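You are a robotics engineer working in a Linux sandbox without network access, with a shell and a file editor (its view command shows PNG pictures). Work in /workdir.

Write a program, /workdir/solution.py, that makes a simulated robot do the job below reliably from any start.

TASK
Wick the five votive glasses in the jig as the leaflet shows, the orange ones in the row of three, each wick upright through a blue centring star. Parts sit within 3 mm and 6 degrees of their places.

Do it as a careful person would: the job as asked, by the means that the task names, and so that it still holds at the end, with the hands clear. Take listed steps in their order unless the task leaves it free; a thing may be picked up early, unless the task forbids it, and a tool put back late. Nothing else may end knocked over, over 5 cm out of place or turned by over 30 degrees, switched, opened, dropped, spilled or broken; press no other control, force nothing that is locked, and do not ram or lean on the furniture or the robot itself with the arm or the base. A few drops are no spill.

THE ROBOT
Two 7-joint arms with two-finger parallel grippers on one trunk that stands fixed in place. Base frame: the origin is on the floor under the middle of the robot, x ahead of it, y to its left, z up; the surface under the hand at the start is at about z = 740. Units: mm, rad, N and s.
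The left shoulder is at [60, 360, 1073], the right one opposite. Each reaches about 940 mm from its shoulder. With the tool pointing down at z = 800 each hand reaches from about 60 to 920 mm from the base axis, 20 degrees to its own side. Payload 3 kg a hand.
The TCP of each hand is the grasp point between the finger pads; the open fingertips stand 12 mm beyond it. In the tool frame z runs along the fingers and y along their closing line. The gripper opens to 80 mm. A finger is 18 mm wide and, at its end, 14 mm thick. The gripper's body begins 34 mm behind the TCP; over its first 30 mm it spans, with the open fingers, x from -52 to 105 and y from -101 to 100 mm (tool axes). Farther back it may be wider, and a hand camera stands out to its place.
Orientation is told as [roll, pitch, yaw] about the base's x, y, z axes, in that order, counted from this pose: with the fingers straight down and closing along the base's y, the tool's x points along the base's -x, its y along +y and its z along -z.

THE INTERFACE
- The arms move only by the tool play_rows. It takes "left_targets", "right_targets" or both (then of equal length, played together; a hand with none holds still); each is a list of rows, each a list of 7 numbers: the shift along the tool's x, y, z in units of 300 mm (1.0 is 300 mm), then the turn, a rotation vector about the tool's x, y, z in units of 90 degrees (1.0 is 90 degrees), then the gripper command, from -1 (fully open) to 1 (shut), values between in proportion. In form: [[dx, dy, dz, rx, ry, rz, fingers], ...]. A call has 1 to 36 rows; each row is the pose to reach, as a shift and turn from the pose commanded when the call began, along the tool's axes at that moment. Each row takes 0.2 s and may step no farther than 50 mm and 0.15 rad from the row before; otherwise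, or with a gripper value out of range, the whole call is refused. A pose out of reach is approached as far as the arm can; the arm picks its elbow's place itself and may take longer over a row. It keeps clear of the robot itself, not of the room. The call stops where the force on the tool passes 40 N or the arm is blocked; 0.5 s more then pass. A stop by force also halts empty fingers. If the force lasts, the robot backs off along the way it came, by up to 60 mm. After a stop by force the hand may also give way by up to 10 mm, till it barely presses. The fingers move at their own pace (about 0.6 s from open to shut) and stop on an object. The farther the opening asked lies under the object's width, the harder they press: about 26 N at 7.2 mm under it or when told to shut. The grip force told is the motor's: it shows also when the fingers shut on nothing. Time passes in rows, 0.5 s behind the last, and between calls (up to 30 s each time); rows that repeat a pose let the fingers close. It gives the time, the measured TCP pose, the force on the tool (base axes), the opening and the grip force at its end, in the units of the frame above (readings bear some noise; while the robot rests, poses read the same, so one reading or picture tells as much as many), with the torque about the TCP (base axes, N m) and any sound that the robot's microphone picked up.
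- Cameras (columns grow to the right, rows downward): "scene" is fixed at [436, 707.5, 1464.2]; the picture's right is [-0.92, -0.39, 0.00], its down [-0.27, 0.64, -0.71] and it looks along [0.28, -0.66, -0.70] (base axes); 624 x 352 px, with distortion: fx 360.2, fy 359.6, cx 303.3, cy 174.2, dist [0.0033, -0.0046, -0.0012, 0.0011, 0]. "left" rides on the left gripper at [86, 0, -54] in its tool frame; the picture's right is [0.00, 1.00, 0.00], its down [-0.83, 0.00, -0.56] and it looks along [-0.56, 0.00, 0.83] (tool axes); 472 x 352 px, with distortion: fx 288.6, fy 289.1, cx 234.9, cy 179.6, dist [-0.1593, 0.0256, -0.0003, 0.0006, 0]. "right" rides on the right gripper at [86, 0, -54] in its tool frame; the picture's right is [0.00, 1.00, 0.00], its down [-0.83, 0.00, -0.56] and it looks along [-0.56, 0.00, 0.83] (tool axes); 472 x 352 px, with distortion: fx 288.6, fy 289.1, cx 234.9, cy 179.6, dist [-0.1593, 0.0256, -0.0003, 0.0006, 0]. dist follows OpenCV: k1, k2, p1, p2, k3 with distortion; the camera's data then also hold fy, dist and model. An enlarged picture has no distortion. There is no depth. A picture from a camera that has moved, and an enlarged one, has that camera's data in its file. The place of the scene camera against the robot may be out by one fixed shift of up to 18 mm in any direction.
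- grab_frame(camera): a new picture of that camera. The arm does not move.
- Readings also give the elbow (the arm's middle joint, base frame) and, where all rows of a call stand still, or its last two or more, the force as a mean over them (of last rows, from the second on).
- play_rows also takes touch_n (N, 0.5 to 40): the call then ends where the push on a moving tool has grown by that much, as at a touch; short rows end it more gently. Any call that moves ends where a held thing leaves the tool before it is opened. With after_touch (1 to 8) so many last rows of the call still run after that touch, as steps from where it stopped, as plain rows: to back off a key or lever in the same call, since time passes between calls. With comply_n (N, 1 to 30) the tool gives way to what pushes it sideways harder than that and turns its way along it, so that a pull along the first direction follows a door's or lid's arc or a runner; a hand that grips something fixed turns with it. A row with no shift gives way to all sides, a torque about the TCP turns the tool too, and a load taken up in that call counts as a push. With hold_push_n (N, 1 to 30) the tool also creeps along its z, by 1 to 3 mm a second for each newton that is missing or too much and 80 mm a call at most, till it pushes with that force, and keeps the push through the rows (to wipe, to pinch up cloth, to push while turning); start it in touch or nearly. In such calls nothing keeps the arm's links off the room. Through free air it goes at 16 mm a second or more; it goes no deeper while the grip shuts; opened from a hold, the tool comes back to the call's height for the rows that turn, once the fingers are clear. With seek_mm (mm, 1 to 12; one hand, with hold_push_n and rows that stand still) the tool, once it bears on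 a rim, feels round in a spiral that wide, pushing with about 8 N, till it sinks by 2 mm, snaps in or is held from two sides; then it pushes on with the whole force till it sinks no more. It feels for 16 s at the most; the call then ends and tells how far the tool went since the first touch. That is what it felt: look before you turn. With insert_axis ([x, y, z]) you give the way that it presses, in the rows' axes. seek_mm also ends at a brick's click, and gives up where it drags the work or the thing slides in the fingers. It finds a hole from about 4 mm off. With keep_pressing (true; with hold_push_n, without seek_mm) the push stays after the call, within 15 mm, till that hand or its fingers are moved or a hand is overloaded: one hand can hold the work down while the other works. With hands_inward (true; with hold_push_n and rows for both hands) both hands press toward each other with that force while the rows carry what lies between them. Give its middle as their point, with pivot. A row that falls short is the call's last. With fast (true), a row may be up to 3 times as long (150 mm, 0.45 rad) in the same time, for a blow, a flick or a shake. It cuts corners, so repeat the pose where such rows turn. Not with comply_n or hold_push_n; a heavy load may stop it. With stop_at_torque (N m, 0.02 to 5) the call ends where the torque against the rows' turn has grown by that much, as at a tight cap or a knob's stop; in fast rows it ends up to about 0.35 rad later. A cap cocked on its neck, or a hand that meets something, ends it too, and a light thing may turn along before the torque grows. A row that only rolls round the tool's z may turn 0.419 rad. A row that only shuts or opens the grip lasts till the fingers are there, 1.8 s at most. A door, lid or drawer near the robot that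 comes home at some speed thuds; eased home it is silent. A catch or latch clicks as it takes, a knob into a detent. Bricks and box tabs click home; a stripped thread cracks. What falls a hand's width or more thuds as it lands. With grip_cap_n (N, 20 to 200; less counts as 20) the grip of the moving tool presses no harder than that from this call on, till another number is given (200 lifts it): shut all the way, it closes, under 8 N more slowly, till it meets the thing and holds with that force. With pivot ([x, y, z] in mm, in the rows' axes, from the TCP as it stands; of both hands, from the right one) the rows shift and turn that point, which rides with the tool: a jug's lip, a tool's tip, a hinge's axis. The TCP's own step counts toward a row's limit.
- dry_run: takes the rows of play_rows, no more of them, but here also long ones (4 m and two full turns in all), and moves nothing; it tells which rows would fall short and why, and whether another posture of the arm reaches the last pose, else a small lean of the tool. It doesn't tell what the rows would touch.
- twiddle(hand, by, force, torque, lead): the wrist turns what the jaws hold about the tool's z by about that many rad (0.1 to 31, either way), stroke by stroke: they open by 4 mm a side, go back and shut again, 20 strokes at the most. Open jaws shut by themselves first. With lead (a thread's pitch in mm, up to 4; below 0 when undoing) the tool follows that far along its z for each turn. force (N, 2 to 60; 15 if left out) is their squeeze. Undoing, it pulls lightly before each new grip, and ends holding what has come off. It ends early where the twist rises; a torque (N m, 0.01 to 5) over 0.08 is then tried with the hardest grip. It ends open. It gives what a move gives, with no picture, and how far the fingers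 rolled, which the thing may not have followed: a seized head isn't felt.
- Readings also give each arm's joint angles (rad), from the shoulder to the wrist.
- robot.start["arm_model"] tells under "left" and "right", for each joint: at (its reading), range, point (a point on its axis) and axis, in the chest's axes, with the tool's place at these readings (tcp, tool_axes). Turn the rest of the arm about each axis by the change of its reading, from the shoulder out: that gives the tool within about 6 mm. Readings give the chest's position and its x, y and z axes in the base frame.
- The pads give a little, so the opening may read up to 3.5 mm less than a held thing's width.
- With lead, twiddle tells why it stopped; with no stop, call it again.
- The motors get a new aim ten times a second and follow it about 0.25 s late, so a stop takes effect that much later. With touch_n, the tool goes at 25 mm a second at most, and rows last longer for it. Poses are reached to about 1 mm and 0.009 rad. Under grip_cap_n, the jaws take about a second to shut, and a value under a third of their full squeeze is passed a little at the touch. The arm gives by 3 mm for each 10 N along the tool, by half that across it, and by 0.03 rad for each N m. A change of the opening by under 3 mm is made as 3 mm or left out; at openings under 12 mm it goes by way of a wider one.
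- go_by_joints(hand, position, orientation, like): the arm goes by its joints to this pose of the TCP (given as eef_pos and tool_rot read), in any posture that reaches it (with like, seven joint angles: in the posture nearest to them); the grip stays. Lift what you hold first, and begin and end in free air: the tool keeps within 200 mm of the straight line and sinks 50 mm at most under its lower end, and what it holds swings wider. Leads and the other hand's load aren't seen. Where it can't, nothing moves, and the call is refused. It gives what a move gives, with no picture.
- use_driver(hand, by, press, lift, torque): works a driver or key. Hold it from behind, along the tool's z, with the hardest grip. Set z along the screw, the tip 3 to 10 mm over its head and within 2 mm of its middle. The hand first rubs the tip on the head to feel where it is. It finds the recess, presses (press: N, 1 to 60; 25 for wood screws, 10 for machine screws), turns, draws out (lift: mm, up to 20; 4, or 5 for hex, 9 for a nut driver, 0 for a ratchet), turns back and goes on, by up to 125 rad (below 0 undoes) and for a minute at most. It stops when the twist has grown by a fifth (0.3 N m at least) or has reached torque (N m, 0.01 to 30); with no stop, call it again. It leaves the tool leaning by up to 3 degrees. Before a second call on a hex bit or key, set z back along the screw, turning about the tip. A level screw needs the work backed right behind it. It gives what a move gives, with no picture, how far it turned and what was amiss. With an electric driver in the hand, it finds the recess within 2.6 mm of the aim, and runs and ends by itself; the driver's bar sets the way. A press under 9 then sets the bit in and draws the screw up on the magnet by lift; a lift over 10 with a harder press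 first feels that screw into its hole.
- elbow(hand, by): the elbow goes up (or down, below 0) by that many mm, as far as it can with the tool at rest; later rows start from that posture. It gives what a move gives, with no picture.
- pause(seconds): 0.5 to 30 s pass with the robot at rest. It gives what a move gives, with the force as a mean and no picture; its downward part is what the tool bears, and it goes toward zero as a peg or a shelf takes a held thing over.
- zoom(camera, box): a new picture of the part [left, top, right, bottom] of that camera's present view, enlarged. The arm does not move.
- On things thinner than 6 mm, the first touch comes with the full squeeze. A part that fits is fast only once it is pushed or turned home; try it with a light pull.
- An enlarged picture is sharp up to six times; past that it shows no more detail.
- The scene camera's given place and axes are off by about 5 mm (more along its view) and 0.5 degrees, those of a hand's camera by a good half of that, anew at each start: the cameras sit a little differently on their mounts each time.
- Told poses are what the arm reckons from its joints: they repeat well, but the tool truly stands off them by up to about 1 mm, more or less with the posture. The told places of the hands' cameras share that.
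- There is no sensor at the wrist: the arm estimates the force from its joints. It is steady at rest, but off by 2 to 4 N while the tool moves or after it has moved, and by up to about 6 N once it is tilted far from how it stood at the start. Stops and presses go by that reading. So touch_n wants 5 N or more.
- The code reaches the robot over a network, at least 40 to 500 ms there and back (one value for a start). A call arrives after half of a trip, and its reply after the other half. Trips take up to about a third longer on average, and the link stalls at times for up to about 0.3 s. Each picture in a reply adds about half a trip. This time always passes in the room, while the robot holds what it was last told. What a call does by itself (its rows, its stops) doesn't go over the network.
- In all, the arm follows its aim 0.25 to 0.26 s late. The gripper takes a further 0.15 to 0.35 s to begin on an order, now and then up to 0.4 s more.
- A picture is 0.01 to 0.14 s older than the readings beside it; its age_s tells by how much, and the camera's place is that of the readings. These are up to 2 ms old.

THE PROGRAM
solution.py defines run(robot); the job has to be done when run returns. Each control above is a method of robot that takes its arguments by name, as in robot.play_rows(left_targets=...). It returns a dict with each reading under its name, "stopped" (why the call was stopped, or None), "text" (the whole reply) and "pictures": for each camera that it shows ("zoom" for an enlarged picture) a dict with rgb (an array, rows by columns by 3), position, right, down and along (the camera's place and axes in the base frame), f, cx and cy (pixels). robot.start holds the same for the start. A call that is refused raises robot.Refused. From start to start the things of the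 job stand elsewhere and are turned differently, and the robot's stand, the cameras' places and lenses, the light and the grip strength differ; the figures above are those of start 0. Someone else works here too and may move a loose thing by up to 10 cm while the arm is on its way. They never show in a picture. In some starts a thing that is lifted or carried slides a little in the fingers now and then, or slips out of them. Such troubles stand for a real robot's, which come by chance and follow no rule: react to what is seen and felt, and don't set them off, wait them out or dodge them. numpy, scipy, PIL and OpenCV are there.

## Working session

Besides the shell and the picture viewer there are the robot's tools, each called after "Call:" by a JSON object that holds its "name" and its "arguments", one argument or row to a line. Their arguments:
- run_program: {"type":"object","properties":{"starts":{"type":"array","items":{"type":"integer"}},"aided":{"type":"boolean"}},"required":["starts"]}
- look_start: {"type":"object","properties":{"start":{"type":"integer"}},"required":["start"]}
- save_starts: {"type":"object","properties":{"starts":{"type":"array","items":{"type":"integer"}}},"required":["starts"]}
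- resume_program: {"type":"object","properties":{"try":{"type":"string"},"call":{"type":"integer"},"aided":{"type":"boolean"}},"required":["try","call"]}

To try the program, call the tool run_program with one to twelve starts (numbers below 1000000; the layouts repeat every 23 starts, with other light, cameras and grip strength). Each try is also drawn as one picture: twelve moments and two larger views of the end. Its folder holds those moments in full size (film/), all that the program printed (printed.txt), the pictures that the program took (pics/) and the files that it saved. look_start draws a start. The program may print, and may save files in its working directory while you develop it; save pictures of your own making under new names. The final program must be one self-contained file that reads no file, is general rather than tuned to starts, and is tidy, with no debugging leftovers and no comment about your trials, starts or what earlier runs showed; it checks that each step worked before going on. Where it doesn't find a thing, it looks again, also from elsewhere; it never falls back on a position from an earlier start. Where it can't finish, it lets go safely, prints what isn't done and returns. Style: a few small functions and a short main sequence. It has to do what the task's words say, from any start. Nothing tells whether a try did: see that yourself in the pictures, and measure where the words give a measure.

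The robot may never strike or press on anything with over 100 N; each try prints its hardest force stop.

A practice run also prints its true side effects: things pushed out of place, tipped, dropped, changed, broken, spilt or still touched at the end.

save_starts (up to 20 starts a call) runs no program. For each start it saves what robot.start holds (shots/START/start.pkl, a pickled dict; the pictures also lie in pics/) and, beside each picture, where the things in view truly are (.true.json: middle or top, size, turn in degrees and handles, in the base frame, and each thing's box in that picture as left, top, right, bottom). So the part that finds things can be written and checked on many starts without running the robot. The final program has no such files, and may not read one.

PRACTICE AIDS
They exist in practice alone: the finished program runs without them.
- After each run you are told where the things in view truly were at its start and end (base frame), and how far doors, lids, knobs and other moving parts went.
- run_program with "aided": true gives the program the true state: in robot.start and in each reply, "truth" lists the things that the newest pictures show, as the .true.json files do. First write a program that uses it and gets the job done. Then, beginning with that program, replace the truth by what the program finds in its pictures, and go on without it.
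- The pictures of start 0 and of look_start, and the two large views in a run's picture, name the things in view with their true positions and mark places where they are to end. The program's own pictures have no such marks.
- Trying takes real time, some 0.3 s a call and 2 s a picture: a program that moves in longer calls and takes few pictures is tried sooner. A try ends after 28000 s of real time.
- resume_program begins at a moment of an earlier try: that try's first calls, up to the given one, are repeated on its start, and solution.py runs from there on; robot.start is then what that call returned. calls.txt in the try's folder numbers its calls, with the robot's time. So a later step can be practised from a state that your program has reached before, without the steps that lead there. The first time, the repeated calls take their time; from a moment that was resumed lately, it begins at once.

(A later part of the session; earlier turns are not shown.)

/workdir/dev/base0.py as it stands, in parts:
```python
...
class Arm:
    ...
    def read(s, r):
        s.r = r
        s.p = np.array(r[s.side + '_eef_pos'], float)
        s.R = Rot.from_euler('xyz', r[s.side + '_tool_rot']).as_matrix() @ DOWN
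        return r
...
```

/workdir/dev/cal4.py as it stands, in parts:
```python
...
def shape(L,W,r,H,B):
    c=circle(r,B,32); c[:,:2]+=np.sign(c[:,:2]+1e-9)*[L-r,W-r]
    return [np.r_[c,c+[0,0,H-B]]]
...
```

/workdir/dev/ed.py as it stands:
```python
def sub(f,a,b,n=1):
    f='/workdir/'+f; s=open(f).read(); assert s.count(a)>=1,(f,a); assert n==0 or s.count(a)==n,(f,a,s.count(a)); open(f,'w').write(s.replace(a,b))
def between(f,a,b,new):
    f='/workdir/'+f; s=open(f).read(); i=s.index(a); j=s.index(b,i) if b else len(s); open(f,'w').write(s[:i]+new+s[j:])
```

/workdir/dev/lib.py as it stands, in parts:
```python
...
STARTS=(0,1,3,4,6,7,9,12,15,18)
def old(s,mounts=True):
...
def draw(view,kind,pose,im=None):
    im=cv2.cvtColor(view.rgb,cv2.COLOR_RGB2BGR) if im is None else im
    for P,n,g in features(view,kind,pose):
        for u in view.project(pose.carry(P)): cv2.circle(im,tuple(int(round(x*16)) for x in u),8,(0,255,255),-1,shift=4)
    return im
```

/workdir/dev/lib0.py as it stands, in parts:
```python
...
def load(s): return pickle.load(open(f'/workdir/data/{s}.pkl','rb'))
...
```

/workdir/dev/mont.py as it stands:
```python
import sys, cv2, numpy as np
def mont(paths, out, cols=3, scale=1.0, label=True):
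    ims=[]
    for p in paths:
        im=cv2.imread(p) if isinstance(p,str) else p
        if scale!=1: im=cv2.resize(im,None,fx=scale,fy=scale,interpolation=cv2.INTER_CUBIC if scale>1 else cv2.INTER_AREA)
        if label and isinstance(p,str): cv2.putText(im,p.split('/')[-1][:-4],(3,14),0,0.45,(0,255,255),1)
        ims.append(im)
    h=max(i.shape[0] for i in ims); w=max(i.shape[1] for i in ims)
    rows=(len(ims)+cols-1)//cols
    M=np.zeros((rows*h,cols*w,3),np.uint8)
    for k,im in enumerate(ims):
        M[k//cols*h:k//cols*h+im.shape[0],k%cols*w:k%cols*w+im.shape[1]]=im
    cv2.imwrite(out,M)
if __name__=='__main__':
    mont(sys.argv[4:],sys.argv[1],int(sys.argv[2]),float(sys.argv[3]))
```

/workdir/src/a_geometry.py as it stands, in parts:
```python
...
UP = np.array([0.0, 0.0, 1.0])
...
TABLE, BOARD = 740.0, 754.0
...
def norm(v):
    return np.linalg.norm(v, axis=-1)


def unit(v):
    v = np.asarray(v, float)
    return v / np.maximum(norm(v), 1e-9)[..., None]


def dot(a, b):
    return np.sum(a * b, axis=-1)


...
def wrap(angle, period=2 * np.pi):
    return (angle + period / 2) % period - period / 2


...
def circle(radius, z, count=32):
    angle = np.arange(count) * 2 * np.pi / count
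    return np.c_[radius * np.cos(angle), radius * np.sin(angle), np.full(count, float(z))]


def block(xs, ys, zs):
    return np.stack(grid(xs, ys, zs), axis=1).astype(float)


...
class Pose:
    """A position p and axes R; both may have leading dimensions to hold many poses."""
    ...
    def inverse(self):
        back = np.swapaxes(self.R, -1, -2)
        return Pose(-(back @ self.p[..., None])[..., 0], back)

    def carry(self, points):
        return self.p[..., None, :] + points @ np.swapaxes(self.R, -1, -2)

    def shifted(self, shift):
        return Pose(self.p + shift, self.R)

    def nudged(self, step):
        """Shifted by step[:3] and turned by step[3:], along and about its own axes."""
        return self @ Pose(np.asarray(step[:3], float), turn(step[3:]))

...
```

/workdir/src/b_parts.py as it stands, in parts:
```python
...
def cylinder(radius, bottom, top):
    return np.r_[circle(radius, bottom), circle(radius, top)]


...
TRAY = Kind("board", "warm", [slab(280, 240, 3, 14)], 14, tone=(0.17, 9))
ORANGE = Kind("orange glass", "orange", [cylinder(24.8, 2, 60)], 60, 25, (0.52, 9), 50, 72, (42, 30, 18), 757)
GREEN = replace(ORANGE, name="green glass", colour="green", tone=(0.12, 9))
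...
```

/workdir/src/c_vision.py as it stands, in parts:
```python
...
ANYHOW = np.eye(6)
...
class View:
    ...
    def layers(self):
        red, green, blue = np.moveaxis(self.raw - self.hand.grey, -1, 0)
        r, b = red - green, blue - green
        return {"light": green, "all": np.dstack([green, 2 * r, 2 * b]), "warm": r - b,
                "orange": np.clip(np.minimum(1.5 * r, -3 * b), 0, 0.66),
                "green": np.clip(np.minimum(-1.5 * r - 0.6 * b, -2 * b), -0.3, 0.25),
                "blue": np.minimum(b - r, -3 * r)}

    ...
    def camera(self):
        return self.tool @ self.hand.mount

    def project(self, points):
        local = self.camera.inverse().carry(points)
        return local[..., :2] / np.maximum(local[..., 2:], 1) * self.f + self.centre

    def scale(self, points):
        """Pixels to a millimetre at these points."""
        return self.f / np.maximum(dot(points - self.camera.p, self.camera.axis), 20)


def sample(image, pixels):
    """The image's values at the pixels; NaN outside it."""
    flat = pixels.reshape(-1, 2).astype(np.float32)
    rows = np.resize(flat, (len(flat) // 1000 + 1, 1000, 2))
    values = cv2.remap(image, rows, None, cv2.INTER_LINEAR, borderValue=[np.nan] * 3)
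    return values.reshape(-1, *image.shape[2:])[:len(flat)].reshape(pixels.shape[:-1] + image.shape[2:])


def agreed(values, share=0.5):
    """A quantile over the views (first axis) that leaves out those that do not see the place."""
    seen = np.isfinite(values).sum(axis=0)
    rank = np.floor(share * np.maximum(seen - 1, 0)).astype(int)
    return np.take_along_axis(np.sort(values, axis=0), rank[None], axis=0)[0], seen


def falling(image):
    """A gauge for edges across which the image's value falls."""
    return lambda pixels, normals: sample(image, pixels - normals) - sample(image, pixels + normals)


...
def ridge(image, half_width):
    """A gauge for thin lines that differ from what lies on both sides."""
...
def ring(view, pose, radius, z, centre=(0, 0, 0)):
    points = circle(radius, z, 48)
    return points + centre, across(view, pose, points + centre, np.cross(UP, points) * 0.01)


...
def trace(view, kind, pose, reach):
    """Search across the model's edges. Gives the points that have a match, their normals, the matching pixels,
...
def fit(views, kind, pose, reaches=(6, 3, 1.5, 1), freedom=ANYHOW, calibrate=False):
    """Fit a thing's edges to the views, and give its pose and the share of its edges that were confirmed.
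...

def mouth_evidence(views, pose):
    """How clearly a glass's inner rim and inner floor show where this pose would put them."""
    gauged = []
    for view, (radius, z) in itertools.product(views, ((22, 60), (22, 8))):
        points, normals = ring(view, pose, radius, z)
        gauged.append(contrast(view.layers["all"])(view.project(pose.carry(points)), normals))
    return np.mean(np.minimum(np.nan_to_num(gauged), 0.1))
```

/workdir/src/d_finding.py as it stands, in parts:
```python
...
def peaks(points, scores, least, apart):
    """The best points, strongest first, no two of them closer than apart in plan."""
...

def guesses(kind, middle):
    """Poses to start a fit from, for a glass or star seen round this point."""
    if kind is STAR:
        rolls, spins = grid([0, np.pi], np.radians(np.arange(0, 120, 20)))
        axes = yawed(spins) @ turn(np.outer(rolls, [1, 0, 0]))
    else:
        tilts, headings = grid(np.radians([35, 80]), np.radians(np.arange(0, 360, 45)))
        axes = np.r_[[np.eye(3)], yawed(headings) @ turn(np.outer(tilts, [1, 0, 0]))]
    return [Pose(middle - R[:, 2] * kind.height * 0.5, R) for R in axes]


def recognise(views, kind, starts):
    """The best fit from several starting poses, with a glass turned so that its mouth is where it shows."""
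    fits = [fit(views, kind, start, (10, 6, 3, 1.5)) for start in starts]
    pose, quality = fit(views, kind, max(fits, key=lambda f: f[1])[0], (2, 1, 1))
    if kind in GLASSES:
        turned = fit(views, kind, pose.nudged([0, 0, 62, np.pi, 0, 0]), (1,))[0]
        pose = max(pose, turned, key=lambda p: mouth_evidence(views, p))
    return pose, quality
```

View /workdir/pics/m.png

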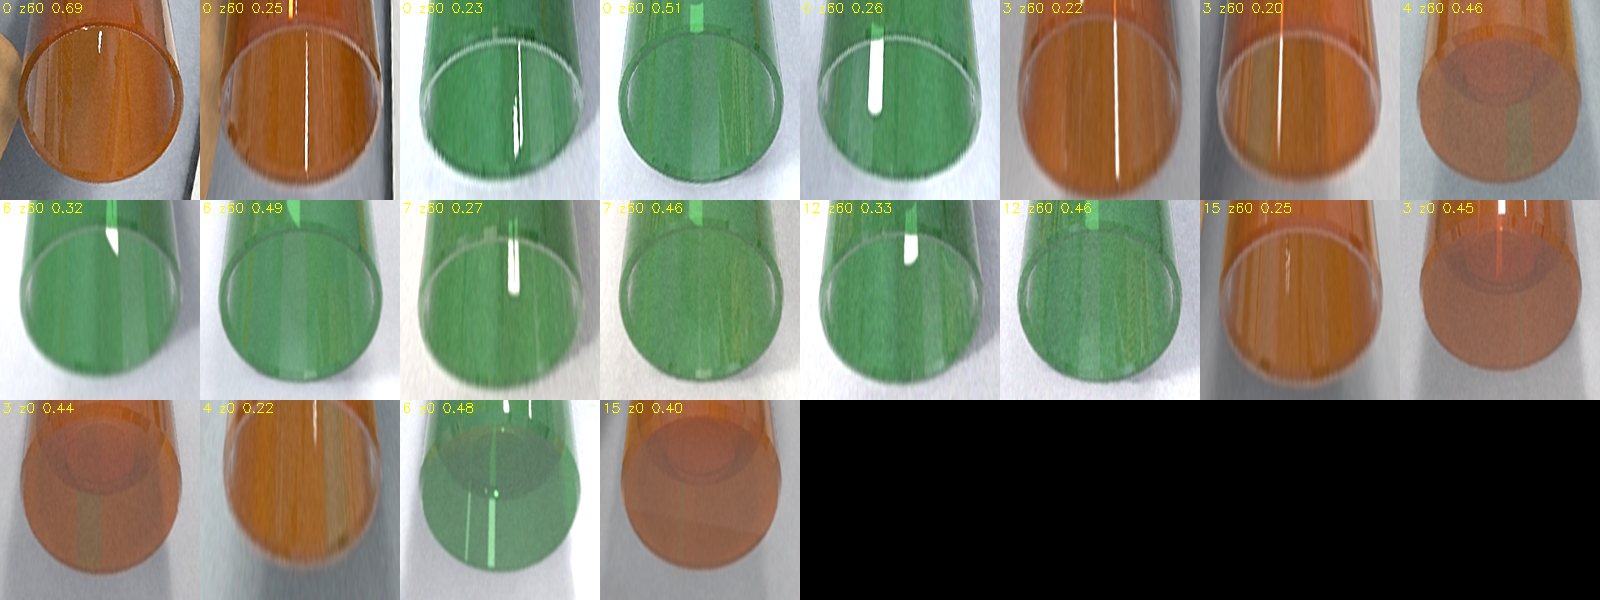

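```bash
cd /workdir; cat > dev/t8.py <<'E'
from lib import *
R=pickle.load(open('data/glassfits.pk','rb'))
for s in STARTS:
    H,V,T=old(s); up=[]
    for s2,n,p,Rm,t in R:
        if s2!=s: continue
        W=[v for v in V if v.point is not None and norm(np.array(v.point)-t['centre'])<3 and v.tag in('glass',)]
        p=Pose(p,Rm)
        if s==4 and t['tilt']==90: p=p.nudged([0,0,62,np.pi,0,0])
        o=[]
        for v in W:
            P=np.concatenate([circle(r,z) for r in (8,14,20) for z in (3,6,9)])
            f=lambda P: sample(v.layers['all'],v.project(p.carry(P)))[:,1:]
            a,b=f(P*[1,1,-1]+[0,0,62]),f(P)
            o.append([np.nanmedian(norm(a))-np.nanmedian(norm(b)),np.nanpercentile(norm(a),20)-np.nanpercentile(norm(b),20),np.nanpercentile(-a[:,1],25)-np.nanpercentile(-b[:,1],25)])
        o=np.array(o)
        if t['tilt']>0: print(s,n[0],t['tilt'],o[:,0],o[:,1],o[:,2],o.mean(0))
        else: up.append(o.mean(0))
    print('   upright min',np.min(up,0))
E
python3 dev/t8.py
```

```text
0 o 54 [0.35 0.05 0.45] [ 0.18 -0.11  0.27] [ 0.3  -0.15  0.33] [0.28 0.11 0.16]
0 g 90 [-0.02  0.04  0.05] [-0.2  -0.08 -0.26] [-0.06 -0.   -0.1 ] [ 0.02 -0.18 -0.06]
   upright min [0.56 0.5  0.38]
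1 g 27 [0.1  0.23 0.35] [0.07 0.21 0.51] [-0.19 -0.1   0.36] [0.23 0.26 0.03]
   upright min [0.5  0.4  0.33]
3 o 90 [ 1.11  0.44 -0.28] [ 0.82  0.26 -0.01] [ 0.94  0.12 -0.08] [0.42 0.36 0.33]
3 o 90 [-0.26  0.2   0.61] [-0.15  0.2   0.59] [-0.17  0.03  0.67] [0.18 0.21 0.18]
3 g 25 [0.45 0.01 0.27] [ 0.57 -0.04  0.59] [0.45 0.04 0.48] [0.24 0.37 0.32]
   upright min [0.53 0.42 0.35]
4 o 90 [-0.08  0.26  0.61] [-0.17 -0.06  0.57] [-0.01 -0.14  0.61] [0.26 0.11 0.15]
   upright min [0.35 0.35 0.24]
6 g 90 [0.65 0.33 0.04] [ 0.63  0.91 -0.03] [0.41 0.41 0.02] [0.34 0.5  0.28]
6 g 90 [ 0.05  0.07 -0.08] [-0.18 -0.07 -0.29] [-0.07  0.01 -0.17] [ 0.01 -0.18 -0.07]
   upright min [0.36 0.33 0.39]
7 g 24 [0.15 0.28 0.21] [0.12 0.27 0.57] [-0.17  0.08  0.41] [0.21 0.32 0.11]
7 g 90 [ 0.07  0.11 -0.01] [-0.05  0.1  -0.23] [ 0.02  0.07 -0.13] [ 0.06 -0.06 -0.01]
   upright min [0.41 0.34 0.36]
   upright min [0.42 0.33 0.25]
12 o 23 [-0.05  0.32  0.23] [-0.04  0.38  0.86] [-0.05  0.47  0.61] [0.17 0.4  0.34]
12 g 90 [0.09 0.07 0.01] [-0.16 -0.02 -0.06] [-0.02  0.02 -0.1 ] [ 0.06 -0.08 -0.03]
   upright min [0.21 0.18 0.06]
15 o 90 [-0.03  0.15  0.53] [-0.09 -0.16  0.53] [-0.06 -0.23  0.54] [0.21 0.09 0.08]
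   upright min [0.21 0.18 0.09]
18 o 23 [-0.12  0.12  0.46] [-0.13  0.1   0.62] [-0.1   0.11  0.4 ] [0.16 0.2  0.13]
18 g 26 [0.16 0.27 0.28] [0.15 0.28 0.32] [-0.15 -0.04  0.12] [ 0.23  0.25 -0.02]
   upright min [0.39 0.37 0.41]
```

```bash
cd /workdir; cat > dev/t9.py <<'E'
from lib import *
R=pickle.load(open('data/glassfits.pk','rb')); C=[]
for s in STARTS:
    H,V,T=old(s)
    for s2,n,p,Rm,t in R:
        if s2!=s: continue
        W=[v for v in V if v.point is not None and norm(np.array(v.point)-t['centre'])<3 and v.tag in('glass',)]
        p=Pose(p,Rm); k=ORANGE if n[0]=='o' else GREEN
        p2=fit(W,k,p.nudged([0,0,62,np.pi,0,0]),(1,))[0]
        if s==4 and t['tilt']==90: p,p2=p2,p
        if t['tilt']>0 or len(C)%3==0: C.append((s,n[0],t['tilt'],W,p,p2))
def ev(W,p,r,z,hw,side):
    o=[]
    for v in W:
        P,n=ring(v,p,r,z); eye=p.inverse().carry(v.camera.p[None])[0]
        m=side*dot(unit(P[:,:2]),unit(eye[:2]))>.45
        d=falling(v.layers['all'])(v.project(p.carry(P[m])),n[m]*hw*v.scale(p.p))
        o.append(norm(np.nanmedian(d,0)))
    return np.array(o)
for side in (-1,1):
  for r,z in [(21,z) for z in (7,8,9,10,11,12,13)]+[(22,60),(23,60),(24,60)]:
    for hw in (1,2):
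        a=np.array([[ev(W,q,r,z,hw,side).mean() for q in (p,p2)] for *_,W,p,p2 in C]); ly=np.array([c[2]>30 for c in C])
        print(side,r,z,hw,'lying',a[ly].mean(0),'min ratio',(a[ly,0]/a[ly,1]).min().round(2),'others',a[~ly].mean(0),(a[~ly,0]/a[~ly,1]).min().round(2))
E
python3 dev/t9.py
```

```text
-1 21 7 1 lying [0.06 0.03] min ratio 0.47 others [0.07 0.05] 0.4
-1 21 7 2 lying [0.09 0.07] min ratio 0.45 others [0.18 0.07] 0.44
-1 21 8 1 lying [0.05 0.03] min ratio 0.39 others [0.08 0.05] 0.56
-1 21 8 2 lying [0.08 0.07] min ratio 0.29 others [0.15 0.08] 0.41
-1 21 9 1 lying [0.03 0.04] min ratio 0.32 others [0.1  0.05] 0.55
-1 21 9 2 lying [0.07 0.07] min ratio 0.22 others [0.13 0.08] 0.72
-1 21 10 1 lying [0.04 0.03] min ratio 0.44 others [0.1  0.05] 1.22
-1 21 10 2 lying [0.08 0.07] min ratio 0.46 others [0.15 0.08] 0.83
-1 21 11 1 lying [0.07 0.04] min ratio 0.66 others [0.11 0.04] 1.29
-1 21 11 2 lying [0.08 0.09] min ratio 0.3 others [0.19 0.08] 0.98
-1 21 12 1 lying [0.07 0.05] min ratio 0.31 others [0.16 0.05] 1.35
-1 21 12 2 lying [0.09 0.11] min ratio 0.35 others [0.21 0.09] 0.91
-1 21 13 1 lying [0.05 0.06] min ratio 0.29 others [0.21 0.05] 1.1
-1 21 13 2 lying [0.09 0.08] min ratio 0.27 others [0.23 0.08] 1.02
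-1 22 60 1 lying [0.63 0.12] min ratio 0.83 others [0.32 0.07] 2.04
-1 22 60 2 lying [0.95 0.33] min ratio 0.84 others [0.8  0.12] 2.82
-1 23 60 1 lying [0.76 0.17] min ratio 0.74 others [0.65 0.09] 2.7
-1 23 60 2 lying [1.01 0.36] min ratio 0.75 others [1.3  0.15] 3.81
-1 24 60 1 lying [0.85 0.22] min ratio 0.69 others [1.33 0.13] 5.49
-1 24 60 2 lying [1.   0.37] min ratio 0.68 others [1.44 0.17] 4.71
1 21 7 1 lying [0.05 0.04] min ratio 0.27 others [0.06 0.21] 0.15
1 21 7 2 lying [0.09 0.06] min ratio 0.83 others [0.17 0.33] 0.16
1 21 8 1 lying [0.05 0.05] min ratio 0.26 others [0.1 0.2] 0.21
1 21 8 2 lying [0.08 0.06] min ratio 0.7 others [0.2  0.33] 0.24
1 21 9 1 lying [0.04 0.04] min ratio 0.67 others [0.14 0.23] 0.27
1 21 9 2 lying [0.08 0.07] min ratio 0.66 others [0.22 0.36] 0.34
1 21 10 1 lying [0.06 0.04] min ratio 0.62 others [0.16 0.24] 0.3
1 21 10 2 lying [0.1  0.06] min ratio 0.98 others [0.22 0.38] 0.35
1 21 11 1 lying [0.11 0.03] min ratio 1.44 others [0.17 0.24] 0.28
1 21 11 2 lying [0.12 0.06] min ratio 1.01 others [0.21 0.4 ] 0.29
1 21 12 1 lying [0.09 0.03] min ratio 0.79 others [0.14 0.21] 0.24
1 21 12 2 lying [0.12 0.06] min ratio 0.83 others [0.22 0.38] 0.29
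1 21 13 1 lying [0.04 0.03] min ratio 0.29 others [0.1  0.18] 0.12
1 21 13 2 lying [0.1  0.06] min ratio 0.46 others [0.21 0.36] 0.26
1 22 60 1 lying [0.49 0.32] min ratio 0.54 others [0.29 0.06] 2.13
1 22 60 2 lying [0.64 0.95] min ratio 0.07 others [0.26 0.37] 0.21
1 23 60 1 lying [0.63 0.57] min ratio 0.35 others [0.32 0.2 ] 0.55
1 23 60 2 lying [0.72 1.02] min ratio 0.11 others [0.24 0.72] 0.2
1 24 60 1 lying [0.78 0.76] min ratio 0.18 others [0.28 0.61] 0.21
1 24 60 2 lying [0.76 1.01] min ratio 0.16 others [0.38 0.75] 0.29
```

```bash
cd /workdir; cat > dev/t10.py <<'E'
exec(open('dev/t9.py').read().split('def ev')[0])
def ev(W,p,fl=11,mode=0):
    o=[]
    for v in W:
        lab=np.zeros(v.raw.shape[:2],int)
        pcs=[cylinder(23.5,1.5,59),cylinder(22,fl,60),circle(22,60),circle(21.5,fl),circle(23.3,0)]
        if mode==1: pcs=[cylinder(21,1.5,59)]+pcs[1:]
        for k,P in enumerate(pcs):
            m=np.zeros(lab.shape,np.uint8); cv2.fillConvexPoly(m,cv2.convexHull(v.project(p.carry(P)).round().astype(np.int32)),1); lab+=m.astype(int)<<k
        X=v.layers['all']; ok=(lab%2==1)&np.isfinite(X[...,0]); L=lab[ok]; X=X[ok]
        if mode==2: X=X[:,1:]
        o.append(sum(np.abs(X[L==l]-np.median(X[L==l],0)).sum() for l in np.unique(L))/np.abs(X-np.median(X,0)).sum())
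    return np.array(o)
for fl in (9,10,11,12):
  for mode in (0,1,2):
    a=np.array([[ev(W,q,fl,mode).mean() for q in (p,p2)] for *_,W,p,p2 in C]); ly=np.array([c[2]>30 for c in C]); d=(a[:,1]-a[:,0])*100
    print(fl,mode,d[ly].round(1),np.sort(d[~ly])[:5].round(1))
E
python3 dev/t10.py
```

```text
9 0 [0.6 0.3 1.2 1.  2.1 4.1 1.8 1.  0.9 2.6] [-2.  -1.9 -1.9 -1.3 -0.7]
9 1 [-0.8  0.9  3.2  2.7  2.5  4.9  0.7 -0.1 -0.2  2.7] [-2.6 -1.7 -1.2 -0.6 -0.6]
9 2 [ 0.5 -0.2  1.2  0.8  2.3  4.   1.5  0.7  0.8  2.8] [-3.4 -3.3 -3.2 -2.7 -1.3]
10 0 [0.7 0.5 1.4 1.  2.7 4.  2.5 0.7 1.5 2.9] [-1.7 -1.5 -1.4 -1.2 -0.8]
10 1 [-0.8  0.9  3.3  2.6  2.9  4.7  1.  -0.4 -0.   3. ] [-2.9 -1.4 -1.  -0.7 -0.6]
10 2 [0.6 0.  1.3 0.7 3.  3.6 2.2 0.3 1.5 3. ] [-3.1 -3.  -2.8 -2.8 -1.1]
11 0 [0.7 0.3 1.7 1.3 2.9 4.1 2.5 0.9 1.5 3.1] [-1.3 -1.  -1.  -0.9 -0.8]
11 1 [-0.9  0.7  3.4  2.8  3.2  4.5  1.2 -0.4  0.   3.2] [-3.1 -1.  -0.8 -0.6 -0.6]
11 2 [ 0.7 -0.4  1.5  0.9  3.2  3.6  2.   0.3  1.5  3.3] [-2.7 -2.6 -2.4 -2.4 -1.1]
12 0 [0.7 0.2 2.  1.5 3.4 4.1 2.6 1.3 1.5 3.5] [-1.1 -0.9 -0.7 -0.6 -0.5]
12 1 [-1.1  0.4  3.5  2.6  3.4  4.4  1.2 -0.4 -0.   3.4] [-2.9 -0.8 -0.7 -0.6 -0.6]
12 2 [ 0.7 -0.6  1.8  1.2  3.8  3.6  2.1  0.8  1.5  3.8] [-2.5 -2.4 -2.  -1.9 -1.2]
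```

```bash
cd /workdir; cat > dev/t11.py <<'E'
exec(open('dev/t9.py').read().split('def ev')[0])
for name,pc in (('2..60',cylinder(24.8,2,60)),('ch',np.r_[circle(23.3,0),cylinder(24.9,1.6,59.8)]),('0.7..59.7',cylinder(24.9,.7,59.7)),('ch2',np.r_[circle(23.3,0),cylinder(25,1.6,59),circle(24,60)])):
    out=[]
    for s,n,tl,W,p,p2 in C:
        k=replace(ORANGE if n=='o' else GREEN,pieces=[pc]); p,q=fit(W,k,p,(2,1.5,1,1)); Z=[];E=[]
        for v in W:
            P,nn,px,_=trace(v,k,p,1.2); Z.append(P[:,2]); E.append(dot(px-v.project(p.carry(P)),nn)/v.scale(p.p))
        Z=np.concatenate(Z);E=np.concatenate(E)
        low=p.carry(np.r_[circle(23.3,0),cylinder(25,1.6,60)])[:,2].min()
        out.append([q,np.median(E[Z<2.1]),np.median(E[(Z>3)&(Z<58)]),np.median(E[Z>58.9]),wrap(low-740,14),tl,p.tilt-tl,n=='o'])
    out=np.array(out)
    for m in (out[:,5]==0,out[:,5]==90):
        for c in (0,1): print(name,np.median(out[m&(out[:,7]==c)],0),np.std(out[m&(out[:,7]==c)],0)[[4,6]])
E
python3 dev/t11.py
```

```text
2..60 [0.87 0.04 0.04 0.08 0.23 0.   0.27 0.  ] [0.36 0.11]
2..60 [ 0.87 -0.04  0.   -0.04 -0.05  0.    0.62  1.  ] [0.2  0.13]
2..60 [ 0.9   0.3  -0.3   0.15  0.08 90.   -1.16  0.  ] [0.54 1.03]
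2..60 [ 0.89  0.07 -0.38  0.    0.17 90.    0.99  1.  ] [0.71 1.15]
ch [ 0.89 -0.04 -0.04  0.04  0.38  0.    0.23  0.  ] [0.35 0.07]
ch [ 0.87 -0.19 -0.07 -0.11  0.11  0.    0.61  1.  ] [0.28 0.12]
ch [ 0.96  0.   -0.38 -0.07  0.52 90.   -0.4   0.  ] [0.45 0.26]
ch [ 0.95 -0.26 -0.43 -0.26  0.38 90.    0.49  1.  ] [0.49 0.22]
0.7..59.7 [ 0.87 -0.15  0.    0.    0.45  0.    0.54  0.  ] [0.36 0.13]
0.7..59.7 [ 0.84 -0.3  -0.07 -0.15  0.26  0.    0.74  1.  ] [0.32 0.1 ]
0.7..59.7 [ 0.93 -0.15 -0.37 -0.08  0.25 90.   -0.29  0.  ] [0.46 0.41]
0.7..59.7 [ 0.95 -0.26 -0.41 -0.23  0.02 90.    0.17  1.  ] [0.58 0.58]
ch2 [ 0.89  0.   -0.11  0.04  0.98  0.    0.21  0.  ] [0.34 0.06]
ch2 [ 0.86 -0.08 -0.15 -0.11  0.76  0.    0.5   1.  ] [0.27 0.11]
ch2 [ 0.96  0.08 -0.45  0.    0.5  90.   -0.35  0.  ] [0.55 0.27]
ch2 [ 0.94 -0.19 -0.52 -0.22  0.52 90.    0.38  1.  ] [0.55 0.07]
```

```bash
cd /workdir; python3 - <<'E'
import sys; sys.path.insert(0,'dev')
from ed import *
sub('src/b_parts.py','[cylinder(24.8, 2, 60)]','[np.r_[circle(23.3, 0), cylinder(24.8, 1.6, 59.8)]]')
sub('src/d_finding.py','[0, 0, 62, np.pi','[0, 0, 60, np.pi')
E
cat > dev/t12.py <<'E'
from lib import *
R=pickle.load(open('data/glassfits.pk','rb')); C=[]
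for s in STARTS:
    H,V,T=old(s)
    for s2,n,p,Rm,t in R:
        if s2!=s: continue
        W=[v for v in V if v.point is not None and norm(np.array(v.point)-t['centre'])<3 and v.tag in('glass',)]
        p=Pose(p,Rm); k=ORANGE if n[0]=='o' else GREEN
        if s==4 and t['tilt']==90: p=p.nudged([0,0,62,np.pi,0,0])
        p=fit(W,k,p,(2,1,1))[0]; p2=fit(W,k,p.nudged([0,0,60,np.pi,0,0]),(1,))[0]
        if t['tilt']>0 or len(C)%2==0 or s%3==0: C.append((s,n[0],t['tilt'],W,p,p2))
def ev(W,p,r,z,hw,cap,seg,ins=2.):
    o=[]
    for v in W:
        hull=cv2.convexHull(v.project(p.carry(ORANGE.pieces[0])).astype(np.float32)); sc=v.scale(p.p)
        P,n=ring(v,p,r,z); px=v.project(p.carry(P))
        m=np.array([cv2.pointPolygonTest(hull,tuple(u),True)>ins*sc for u in px])
        d=np.nan_to_num(falling(v.layers['all'])(px,n*hw*sc))*m[:,None]
        d=ndimage.median_filter(d,size=(seg,1),mode='wrap')
        o.append(np.minimum(norm(d),cap).mean())
    return np.mean(o)
ly=np.array([c[2]>30 for c in C])
for r,z in [(21,10.5),(21,11),(21.5,11),(21,11.5),(21.5,11.5),(20.5,11),(21.5,60),(22,60),(22.5,60)]:
    for hw,cap,seg in ((.7,.1,7),(1,.15,9),(.5,.1,11)):
        a=np.array([[ev(W,q,r,z,hw,cap,seg) for q in (p,p2)] for *_,W,p,p2 in C]); d=(a[:,0]-a[:,1])*1000
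        print(r,z,hw,cap,seg,d[ly].round(0),np.sort(d[~ly])[:4].round(0),np.median(d[~ly]).round(0))
E
python3 dev/t12.py
```

```text
21 10.5 0.7 0.1 7 [11. 17. 20. 30. 30. 28. 26. 14. 27. 28.] [-3.  4.  5.  7.] 11.0
21 10.5 1 0.15 9 [20. 15. 27. 41. 46. 30. 31. 14. 33. 37.] [-4.  2.  2.  2.] 13.0
21 10.5 0.5 0.1 11 [13. 22. 18. 31. 29. 21. 16.  7. 18. 23.] [-10.  -5.  -2.  -1.] 8.0
21 11 0.7 0.1 7 [10. 14. 13. 31. 27. 28. 28. 20. 26. 32.] [-3. -2.  5.  5.] 14.0
21 11 1 0.15 9 [20. 14. 21. 40. 45. 32. 30. 13. 34. 39.] [-9. -0.  2.  6.] 18.0
21 11 0.5 0.1 11 [11. 11. 15. 26. 31. 18. 18. 13. 21. 31.] [-13.  -9.  -3.  -2.] 9.0
21.5 11 0.7 0.1 7 [14.  9. 18. 24. 25. 25. 25. 23. 23. 32.] [-3.  2. 10. 11.] 19.0
21.5 11 1 0.15 9 [24. 13. 15. 32. 39. 31. 35. 19. 28. 43.] [-8. -0.  9. 10.] 28.0
21.5 11 0.5 0.1 11 [16. 10. 18. 21. 21. 20. 21. 17. 21. 26.] [-15.  -6.   1.   7.] 18.0
21 11.5 0.7 0.1 7 [ 7.  5.  8. 20. 22. 15. 20.  5. 21. 20.] [-7. -5. -4.  4.] 15.0
21 11.5 1 0.15 9 [18.  2. 14. 30. 31. 22. 19.  6. 21. 28.] [-14.  -3.   4.   6.] 24.0
21 11.5 0.5 0.1 11 [ 6.  2. -5.  6. 22.  4. 11.  2. 15. 17.] [-18. -10.  -9.  -5.] 9.0
21.5 11.5 0.7 0.1 7 [12.  8. 11. 18. 16. 20. 27. 16. 14. 25.] [-4.  4.  8. 11.] 19.0
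21.5 11.5 1 0.15 9 [21. 10. 14. 26. 28. 23. 32. 12. 21. 30.] [-9.  5. 10. 12.] 31.0
21.5 11.5 0.5 0.1 11 [ 6.  5.  7.  4. 11. 15. 24. 14. 19. 22.] [-10.  -6.  -0.   1.] 19.0
20.5 11 0.7 0.1 7 [18. 12. 12. 32. 26. 25. 25. 15. 19. 31.] [-12. -11.  -8.  -6.] 5.0
20.5 11 1 0.15 9 [22. 16.  4. 51. 36. 25. 30. 14. 27. 39.] [-17. -11.  -9.  -9.] 5.0
20.5 11 0.5 0.1 11 [10.  7. 11. 26. 22. 17. 15. 10. 12. 32.] [-27. -19. -18. -16.] -3.0
21.5 60 0.7 0.1 7 [16.  3. 25. 19. 32. 20.  4.  5. -7. 37.] [ 9. 10. 12. 15.] 21.0
21.5 60 1 0.15 9 [26. -3. 39. 26. 51. 35.  0.  2. -8. 57.] [12. 14. 20. 21.] 32.0
21.5 60 0.5 0.1 11 [22.  7. 27. 17. 38. 18.  1. 10.  4. 42.] [14. 15. 18. 18.] 35.0
22 60 0.7 0.1 7 [ 8.  7. 22. 16. 32. 20. 10.  7. -2. 34.] [ 9. 10. 11. 12.] 18.0
22 60 1 0.15 9 [16. 12. 35. 23. 48. 29. 11.  8. -8. 58.] [10. 15. 16. 19.] 29.0
22 60 0.5 0.1 11 [18. 13. 25. 22. 38. 23. 10. 12.  2. 39.] [14. 17. 20. 23.] 34.0
22.5 60 0.7 0.1 7 [17. 11. 17. 10. 25. 12. 13. 20. 15. 27.] [22. 23. 25. 26.] 31.0
22.5 60 1 0.15 9 [34. 20. 28. 19. 41. 19. 28. 29. 23. 42.] [41. 42. 43. 45.] 52.0
22.5 60 0.5 0.1 11 [27. 22. 20. 19. 28. 18. 23. 32. 20. 27.] [35. 37. 38. 38.] 44.0
```

```bash
cd /workdir; python3 - <<'E'
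import sys; sys.path.insert(0,'dev')
from ed import *
between('src/c_vision.py','def mouth_evidence',None,'''def mouth_evidence(views, pose):
    """How clearly a glass's inner rim and inner floor show, inside its outline, where this pose would put them."""
    total = 0.0
    for view, (radius, z) in itertools.product(views, ((22.5, 60), (21.3, 11))):
        points, normals = ring(view, pose, radius, z)
        pixels, scale = view.project(pose.carry(points)), view.scale(pose.p)
        outline = cv2.convexHull(view.project(pose.carry(ORANGE.pieces[0])).astype(np.float32))
        inside = np.array([cv2.pointPolygonTest(outline, tuple(pixel), True) > 2 * scale for pixel in pixels])
        steps = np.nan_to_num(falling(view.layers["all"])(pixels, normals * scale)) * inside[:, None]
        total += np.minimum(norm(ndimage.median_filter(steps, size=(9, 1), mode="wrap")), 0.15).mean()
    return total
''')
sub('dev/t4.py','[0,0,62','[0,0,60')
E
python3 dev/t4.py; cat > dev/t13.py <<'E'
from lib import *
ims=[]; A=[]
rng=np.random.default_rng(0)
for s in STARTS:
    H,V,T=old(s)
    for t in T:
        W=[v for v in V if v.point is not None and norm(np.array(v.point)-t['centre'])<3 and v.tag=='wick']
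        if not W: continue
        p=Pose(np.array([*t['centre'][:2],751.])+rng.uniform(-3,3,3),np.eye(3))
        p,q=fit(W,WICK,p)
        print(s,p.p-[*t['centre'][:2],751],p.axis*82,round(q,2),[round(fit([v],WICK,p,(1,),ANYHOW[5:])[1],2) for v in W],'off:',round(fit(W,WICK,p.shifted([-30,20,0]))[1],2))
        if len(ims)<6: ims+=[draw(v,WICK,p) for v in W]
mont(ims,'pics/m.png',3,1)
E
python3 dev/t13.py
```

```text
0 orange [-0.91  0.54  0.13] tilt 55.1/54 q0.91 m 0.568/0.403 0.5s
0 green  [-0.21  0.2   0.29] tilt 89.6/90 q0.97 m 0.493/0.385 0.5s
1 green  [-0.01 -0.28  1.16] tilt 27.0/27 q0.94 m 0.577/0.371 0.5s
3 orange [0.5  0.92 0.72] tilt 90.1/90 q0.98 m 0.576/0.417 0.6s
3 orange [0.52 1.37 0.28] tilt 90.1/90 q0.97 m 0.561/0.417 0.5s
3 green  [0.43 0.34 0.95] tilt 24.5/25 q0.91 m 0.739/0.514 0.5s
4 orange [ 0.19  1.02 -0.4 ] tilt 90.3/90 q0.86 m 0.543/0.321 0.5s
6 green  [-0.5   0.92  1.1 ] tilt 90.0/90 q0.94 m 0.509/0.352 0.5s
6 green  [-1.08  0.74  1.41] tilt 90.3/90 q0.97 m 0.436/0.246 0.5s
7 star [-0.91  2.15 -1.2 ] tilt 0.8/0 q0.90 yaw-0.6 0.3s
7 green  [-0.9  -0.14  0.64] tilt 24.2/24 q0.79 m 0.597/0.365 0.5s
7 green  [0.18 0.47 0.72] tilt 89.5/90 q0.93 m 0.455/0.311 0.5s
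12 orange [-0.65  0.01 -0.18] tilt 23.2/23 q0.91 m 0.685/0.467 0.5s
12 green  [-0.73  0.81  0.48] tilt 89.6/90 q0.90 m 0.430/0.269 0.6s
15 orange [-1.11 -0.59  0.86] tilt 90.7/90 q0.93 m 0.549/0.310 0.5s
18 orange [-0.65 -0.12 -0.06] tilt 23.3/23 q0.92 m 0.661/0.488 0.5s
18 green  [-0.68 -0.29  0.76] tilt 26.4/26 q0.93 m 0.577/0.362 0.5s
0 [ 0.04 -0.29  0.06] [ 0.6   0.05 82.  ] 0.96 [np.float64(0.98), np.float64(0.94)] off: 0.18
0 [-0.25 -0.6   0.69] [ 0.51 -0.18 82.  ] 0.99 [np.float64(0.98), np.float64(1.0)] off: 0.13
1 [-0.32 -0.73  0.81] [ 0.9   0.76 81.99] 0.89 [np.float64(0.85), np.float64(0.93)] off: 0.19
1 [-0.6  -0.57  0.67] [ 0.81 -0.03 82.  ] 0.98 [np.float64(0.98), np.float64(0.98)] off: 0.2
3 [ 0.36 -0.32  0.17] [ 0.47 -0.02 82.  ] 0.97 [np.float64(0.98), np.float64(0.96)] off: 0.19
3 [ 0.19 -0.68  0.51] [ 0.41 -0.2  82.  ] 0.99 [np.float64(0.98), np.float64(0.99)] off: 0.23
4 [-0.21  0.82  0.38] [ 0.58  0.08 82.  ] 0.98 [np.float64(0.99), np.float64(0.98)] off: 0.22
4 [-0.15  0.88  0.49] [ 0.58 -0.09 82.  ] 0.95 [np.float64(0.97), np.float64(0.94)] off: 0.4
6 [0.09 0.18 0.22] [ 0.55 -0.25 82.  ] 0.92 [np.float64(0.89), np.float64(0.95)] off: 0.25
6 [ 0.75  1.31 -0.36] [ 0.36  0.05 82.  ] 0.97 [np.float64(0.99), np.float64(0.95)] off: 0.2
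7 [-0.81  2.02  0.1 ] [ 0.67  0.26 82.  ] 0.93 [np.float64(0.98), np.float64(0.89)] off: 0.19
7 [-0.09  2.49 -0.94] [ 0.47  0.09 82.  ] 0.98 [np.float64(0.99), np.float64(0.97)] off: 0.23
9 [-0.3   0.1   0.87] [ 0.69 -0.05 82.  ] 0.95 [np.float64(0.99), np.float64(0.91)] off: 0.25
9 [-0.25  0.19  0.92] [ 0.85 -0.44 81.99] 0.96 [np.float64(0.99), np.float64(0.93)] off: 0.31
12 [-0.58 -0.09  0.15] [ 0.64 -0.19 82.  ] 0.92 [np.float64(0.89), np.float64(0.95)] off: 0.25
12 [-0.78  0.02  0.28] [ 0.71  0.02 82.  ] 0.98 [np.float64(0.98), np.float64(0.98)] off: 0.29
15 [-0.03  0.77 -1.1 ] [ 0.22 -0.52 82.  ] 0.92 [np.float64(0.91), np.float64(0.94)] off: 0.33
15 [ 1.05  0.93 -1.54] [-0.2   0.61 82.  ] 0.9 [np.float64(0.99), np.float64(0.8)] off: 0.41
18 [-0.62  0.59  0.52] [ 0.74  0.04 82.  ] 0.96 [np.float64(0.98), np.float64(0.94)] off: 0.19
18 [ 0.25  0.67 -1.12] [ 0.46 -0.17 82.  ] 0.98 [np.float64(0.98), np.float64(0.98)] off: 0.12
```

View /workdir/pics/m.png

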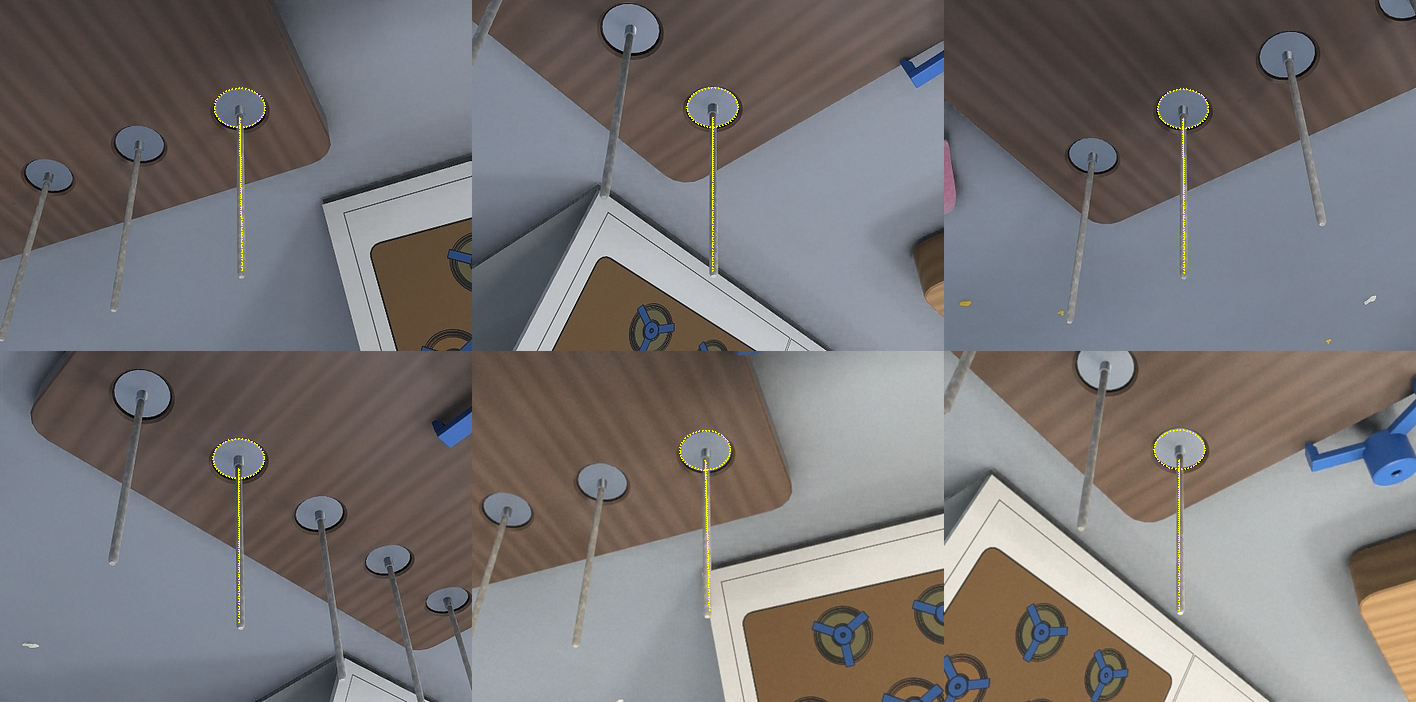

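```bash
cd /workdir; python3 - <<'E'
import sys; sys.path.insert(0,'dev')
from ed import *
sub('src/d_finding.py','def guesses(','''def find_stems(views, points):
    """Those of the points over which a thin upright line shows in the views."""
    strengths = []
    for view in views:
        below = view.camera.p * [1, 1, 0] + BOARD * UP
        pixels = np.moveaxis(np.indices(view.raw.shape[:2])[::-1], 0, -1).astype(float)
        normals = unit(pixels - view.project(below[None])) @ QUARTER_TURN
        lines = np.minimum(ridge(view.layers["all"], 1.3 * view.scale(below) + 1.5)(pixels, normals), 0.15)
        strengths.append(np.mean([sample(lines, view.project(points + z * UP)) for z in range(20, 70, 6)], axis=0))
    strength, seen = agreed(np.array(strengths))
    return peaks(points, strength * (seen > 1), 0.04, 25)


def guesses(''')
E
cat > dev/t14.py <<'E'
from lib import *
import numpy
for s in STARTS:
    H,V,T=old(s); W=[v for v in V if v.tag=='survey' and v.hand.side=='right']
    C=np.array([t['centre'] for t in T if t['name']=='votive wick']); t0=time.time()
    P=block(np.arange(400,C[0,0]+45,2),np.arange(-450,100,2),[752])
    op=globals()['peaks']
    def pk(points,scores,least,apart):
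        F=op(points,scores,.02,apart); return [(f,scores[np.argmin(norm(points-f))]) for f in F[:9]]
    globals()['peaks']=pk; F=find_stems(W,P); globals()['peaks']=op
    print(s,' '.join(f"{norm((C-f)[:,:2]).min():.0f}:{q:.3f}" for f,q in F),round(time.time()-t0,1))
E
python3 dev/t14.py
```

```text
Traceback (most recent call last):
  File "/workdir/dev/t14.py", line 11, in <module>
    print(s,' '.join(f"{norm((C-f)[:,:2]).min():.0f}:{q:.3f}" for f,q in F),round(time.time()-t0,1))
            ~~~~~~~~^^^^^^^^^^^^^^^^^^^^^^^^^^^^^^^^^^^^^^^^^^^^^^^^^^^^^^^
  File "/workdir/dev/t14.py", line 11, in <genexpr>
    print(s,' '.join(f"{norm((C-f)[:,:2]).min():.0f}:{q:.3f}" for f,q in F),round(time.time()-t0,1))
                                                                  ^^^
ValueError: too many values to unpack (expected 2)
```

```bash
cd /workdir; python3 - <<'E'
import sys; sys.path.insert(0,'dev')
from ed import *
sub('dev/t14.py',"globals()['peaks']=pk; F=find_stems(W,P); globals()['peaks']=op","G=find_stems.__globals__; G['peaks']=pk; F=find_stems(W,P); G['peaks']=op")
E
python3 dev/t14.py
```

```text
0 6:0.119 18:0.113 1:0.104 2:0.104 1:0.091 10:0.087 154:0.070 76:0.069 50:0.054 0.3
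1 1:0.123 1:0.117 1:0.114 1:0.112 2:0.102 285:0.089 180:0.059 102:0.059 153:0.057 0.2
3 1:0.115 190:0.114 1:0.112 1:0.108 2:0.105 1:0.104 212:0.084 180:0.073 102:0.060 0.2
4 1:0.141 1:0.122 1:0.117 1:0.110 1:0.102 175:0.086 213:0.079 193:0.074 198:0.066 0.2
6 1:0.121 1:0.117 1:0.111 3:0.102 1:0.101 234:0.073 92:0.058 243:0.054 187:0.053 0.2
7 2:0.128 2:0.109 2:0.107 2:0.106 4:0.103 254:0.079 76:0.058 208:0.058 35:0.055 0.2
9 1:0.131 1:0.125 1:0.119 1:0.117 2:0.111 290:0.087 211:0.073 34:0.062 180:0.060 0.2
12 2:0.116 2:0.114 2:0.111 1:0.110 2:0.104 176:0.096 242:0.061 273:0.061 45:0.059 0.2
15 1:0.109 2:0.107 1:0.107 2:0.105 212:0.086 1:0.083 180:0.082 241:0.063 68:0.059 0.2
18 2:0.106 1:0.099 2:0.098 1:0.097 1:0.087 94:0.059 222:0.057 100:0.051 33:0.051 0.2
```

```bash
cd /workdir; python3 - <<'E'
import pickle
S=pickle.load(open('shots/0/start.pkl','rb'))
print({k:v for k,v in S.items() if k not in('pictures','arm_model','text')})
for s in ('left','right'): print(S['arm_model'][s]['range'])
print({k:(v if k!='rgb' else v.shape) for k,v in S['pictures']['left'].items()})
E
head -c 2500 runs/007_start1/log.txt; ls runs/007_start1; head -5 runs/007_start1/calls.txt | cut -c1-300
```

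```text
{'stopped': None, 't': 0.0, 'left_eef_pos': [527.1, 101.5, 1070.7], 'left_tool_rot': [0.0, 0.0, 0.0], 'left_ft_force': [0.0, 0.0, 0.0], 'left_torque': [0.0, 0.0, 0.0], 'left_width': 80.2, 'left_gripper_force': 0.0, 'left_joint angles': [0.384, -0.038, 0.12, 2.115, 0.005, 1.065, 0.501], 'left_elbow': [121.0, 324.9, 1392.0], 'right_eef_pos': [520.5, -317.0, 1041.9], 'right_tool_rot': [0.0, 0.0, 0.0], 'right_ft_force': [0.0, 0.0, 0.0], 'right_torque': [0.0, 0.0, 0.0], 'right_width': 80.2, 'right_gripper_force': 0.0, 'right_joint angles': [0.019, -0.22, 0.072, 2.395, 0.019, 0.967, 0.079], 'right_elbow': [71.1, -353.9, 1399.0], 'chest position': [-0.1, -0.0, 1073.1], 'chest axes': [[1.0, 0.0, 0.0], [0.0, 1.0, 0.0], [0.0, 0.0, 1.0]]}
[[-2.86234, 2.86234], [-1.72788, 1.72788], [-2.86234, 2.86234], [0.10472, 3.03687], [-2.86234, 2.86234], [-0.57596, 3.12414], [-3.64774, 2.07694]]
[[-2.86234, 2.86234], [-1.72788, 1.72788], [-2.86234, 2.86234], [0.10472, 3.03687], [-2.86234, 2.86234], [-0.57596, 3.12414], [-3.64774, 2.07694]]
{'position': array([ 440.7,  101.2, 1125.5]), 'right': array([5.e-04, 1.e+00, 9.e-04]), 'down': array([ 0.8271, -0.001 ,  0.562 ]), 'along': array([ 5.620e-01,  4.000e-04, -8.271e-01]), 'f': 288.6, 'cx': 234.9, 'cy': 179.6, 'fy': 289.1, 'dist': array([-0.1593,  0.0256, -0.0003,  0.0006,  0.    ]), 'model': 'radial', 'age_s': 0.12, 'rgb': (352, 472, 3)}
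right [ 430. -360. 1080.] err [-0.2  0.1 -0.5] None q [0.028, -0.562, -0.026, 2.595, -0.014, 1.108, 0.012] model [353.79   0.     1.11   0.  ]
left [ 560.  500. 1120.] err [-0.4  0.4  0.4] None q [-0.012, 0.101, -0.241, 1.775, -0.061, 1.606, -0.246] model [ 5.728e+02  8.000e-02  1.610e+00 -2.300e-01]
left [ 690.  480. 1100.] err [ 0.3 -1.1 -0.9] None q [-0.03, 0.56, -0.202, 1.166, 0.031, 1.765, -0.218] model [ 6.765e+02  6.000e-02  1.770e+00 -1.700e-01]
left [ 690.  250. 1100.] err [-0.8 -0.5  0.2] None q [0.211, 0.546, -0.082, 1.175, 0.091, 1.77, 0.134] model [6.7502e+02 5.0000e-02 1.7700e+00 1.6000e-01]
left [ 560.  250. 1120.] err [-0.1  0.8 -0.2] None q [0.251, 0.08, -0.066, 1.798, 0.07, 1.609, 0.173] model [5.6735e+02 6.0000e-02 1.6100e+00 1.8000e-01]
left [ 620.   50. 1120.] err [-0.5 -0.3  0.8] None q [0.412, 0.518, 0.059, 1.175, 0.129, 1.763, 0.471] model [6.7478e+02 1.5000e-01 1.7600e+00 4.6000e-01]
left [602. 116. 989.] err [ 0.4  0.7 -0.3] None q [0.384, 0.319, 0.012, 1.827, 0.103, 1.173, 0.473] model [5.5996e+02 1.1000e-01 1.1700e+00 4.7000e-01]
left [644. 150. 993.] err [ 0.7 -1.  -0.1] None q [0.36, 0.417, 0.054, 1.669, -0.239, 1.279, -0.674] model [ 5.94e+02  2.20e-01  1.28e+00 -6.90e-01]
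left [702. 151. 989.] err [-0.1 -0.4  0.7] None q [0.133, 0.41, 0.239, 1.766, -0.33, 0.874, -2.037] model [ 5.7318e+02  2.1000e-01  8.6000e-01 -2.1100e+00]
left [525. 174. 950.] err [-0.5  0.4  0.1] None q [0.248, -0.024, 0.133, 2.512, 0.005, 0.459, 0.0] model [378.1    0.     0.45   0.  ]
left [621. 136. 898.] err [ 0.3 -0.7  0.3] None q [0.264, 0.396, 0.12, 2.009, -0.061, 0.744, 0.042] model [516.72   0.     0.74   0.  ]
left [621. 135. 958.] err [-0.9  0.4  0.2] None q [0.257, 0.293, 0.129, 1.986, -0.044, 0.864, 0.031] model [ 5.2488e+02  1.0000e-02  8.7000e-01 -0.0000e+00]
left [776. 286. 928.] err [ 0.9 -0.5  0.4] None q [0.199, 0.681, -0.124, 1.447, 0.091, 1.019, 0.897] model [634.32   0.     1.01   0.95]
left [759. 325. 928.] err [0.1 0.1 0.3] None q [0.035, 0.607, 0.017, 1.569, -0.014, 0.962, 0.01] model [614.83   0.     0.97   0.  ]
left [784. 366. 928.] err [-0.1 -0.6 -0.4] None q [-0.14, 0.702, 0.176, 1.419, -0.136, 1.038, -0.983] model [638.44   0.     1.02  -1.06]
left [714. 409. 928.] err [ 0.4  0.3 -0. ] None q [0.087, 0.485, -0.185, 1.782, 0.12, 0.881, 0.881] model [570.93   0.     0.88   0.96]
left [690. 444. 928.] err [ 0.  -0.1  0.6] None q [-0.077, 0.422, -0.061, 1.869, 0.03, 0.848, -0.019] model [551.37   0.     0.85   0.  ]
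left [707. calls.txt
data.pkl
film
film.png
log.txt
pics
printed.txt
solution.py
1 1.6 s play_rows
2 4.4 s play_rows
3 4.5 s zoom
4 6.4 s play_rows
5 6.5 s zoom
```

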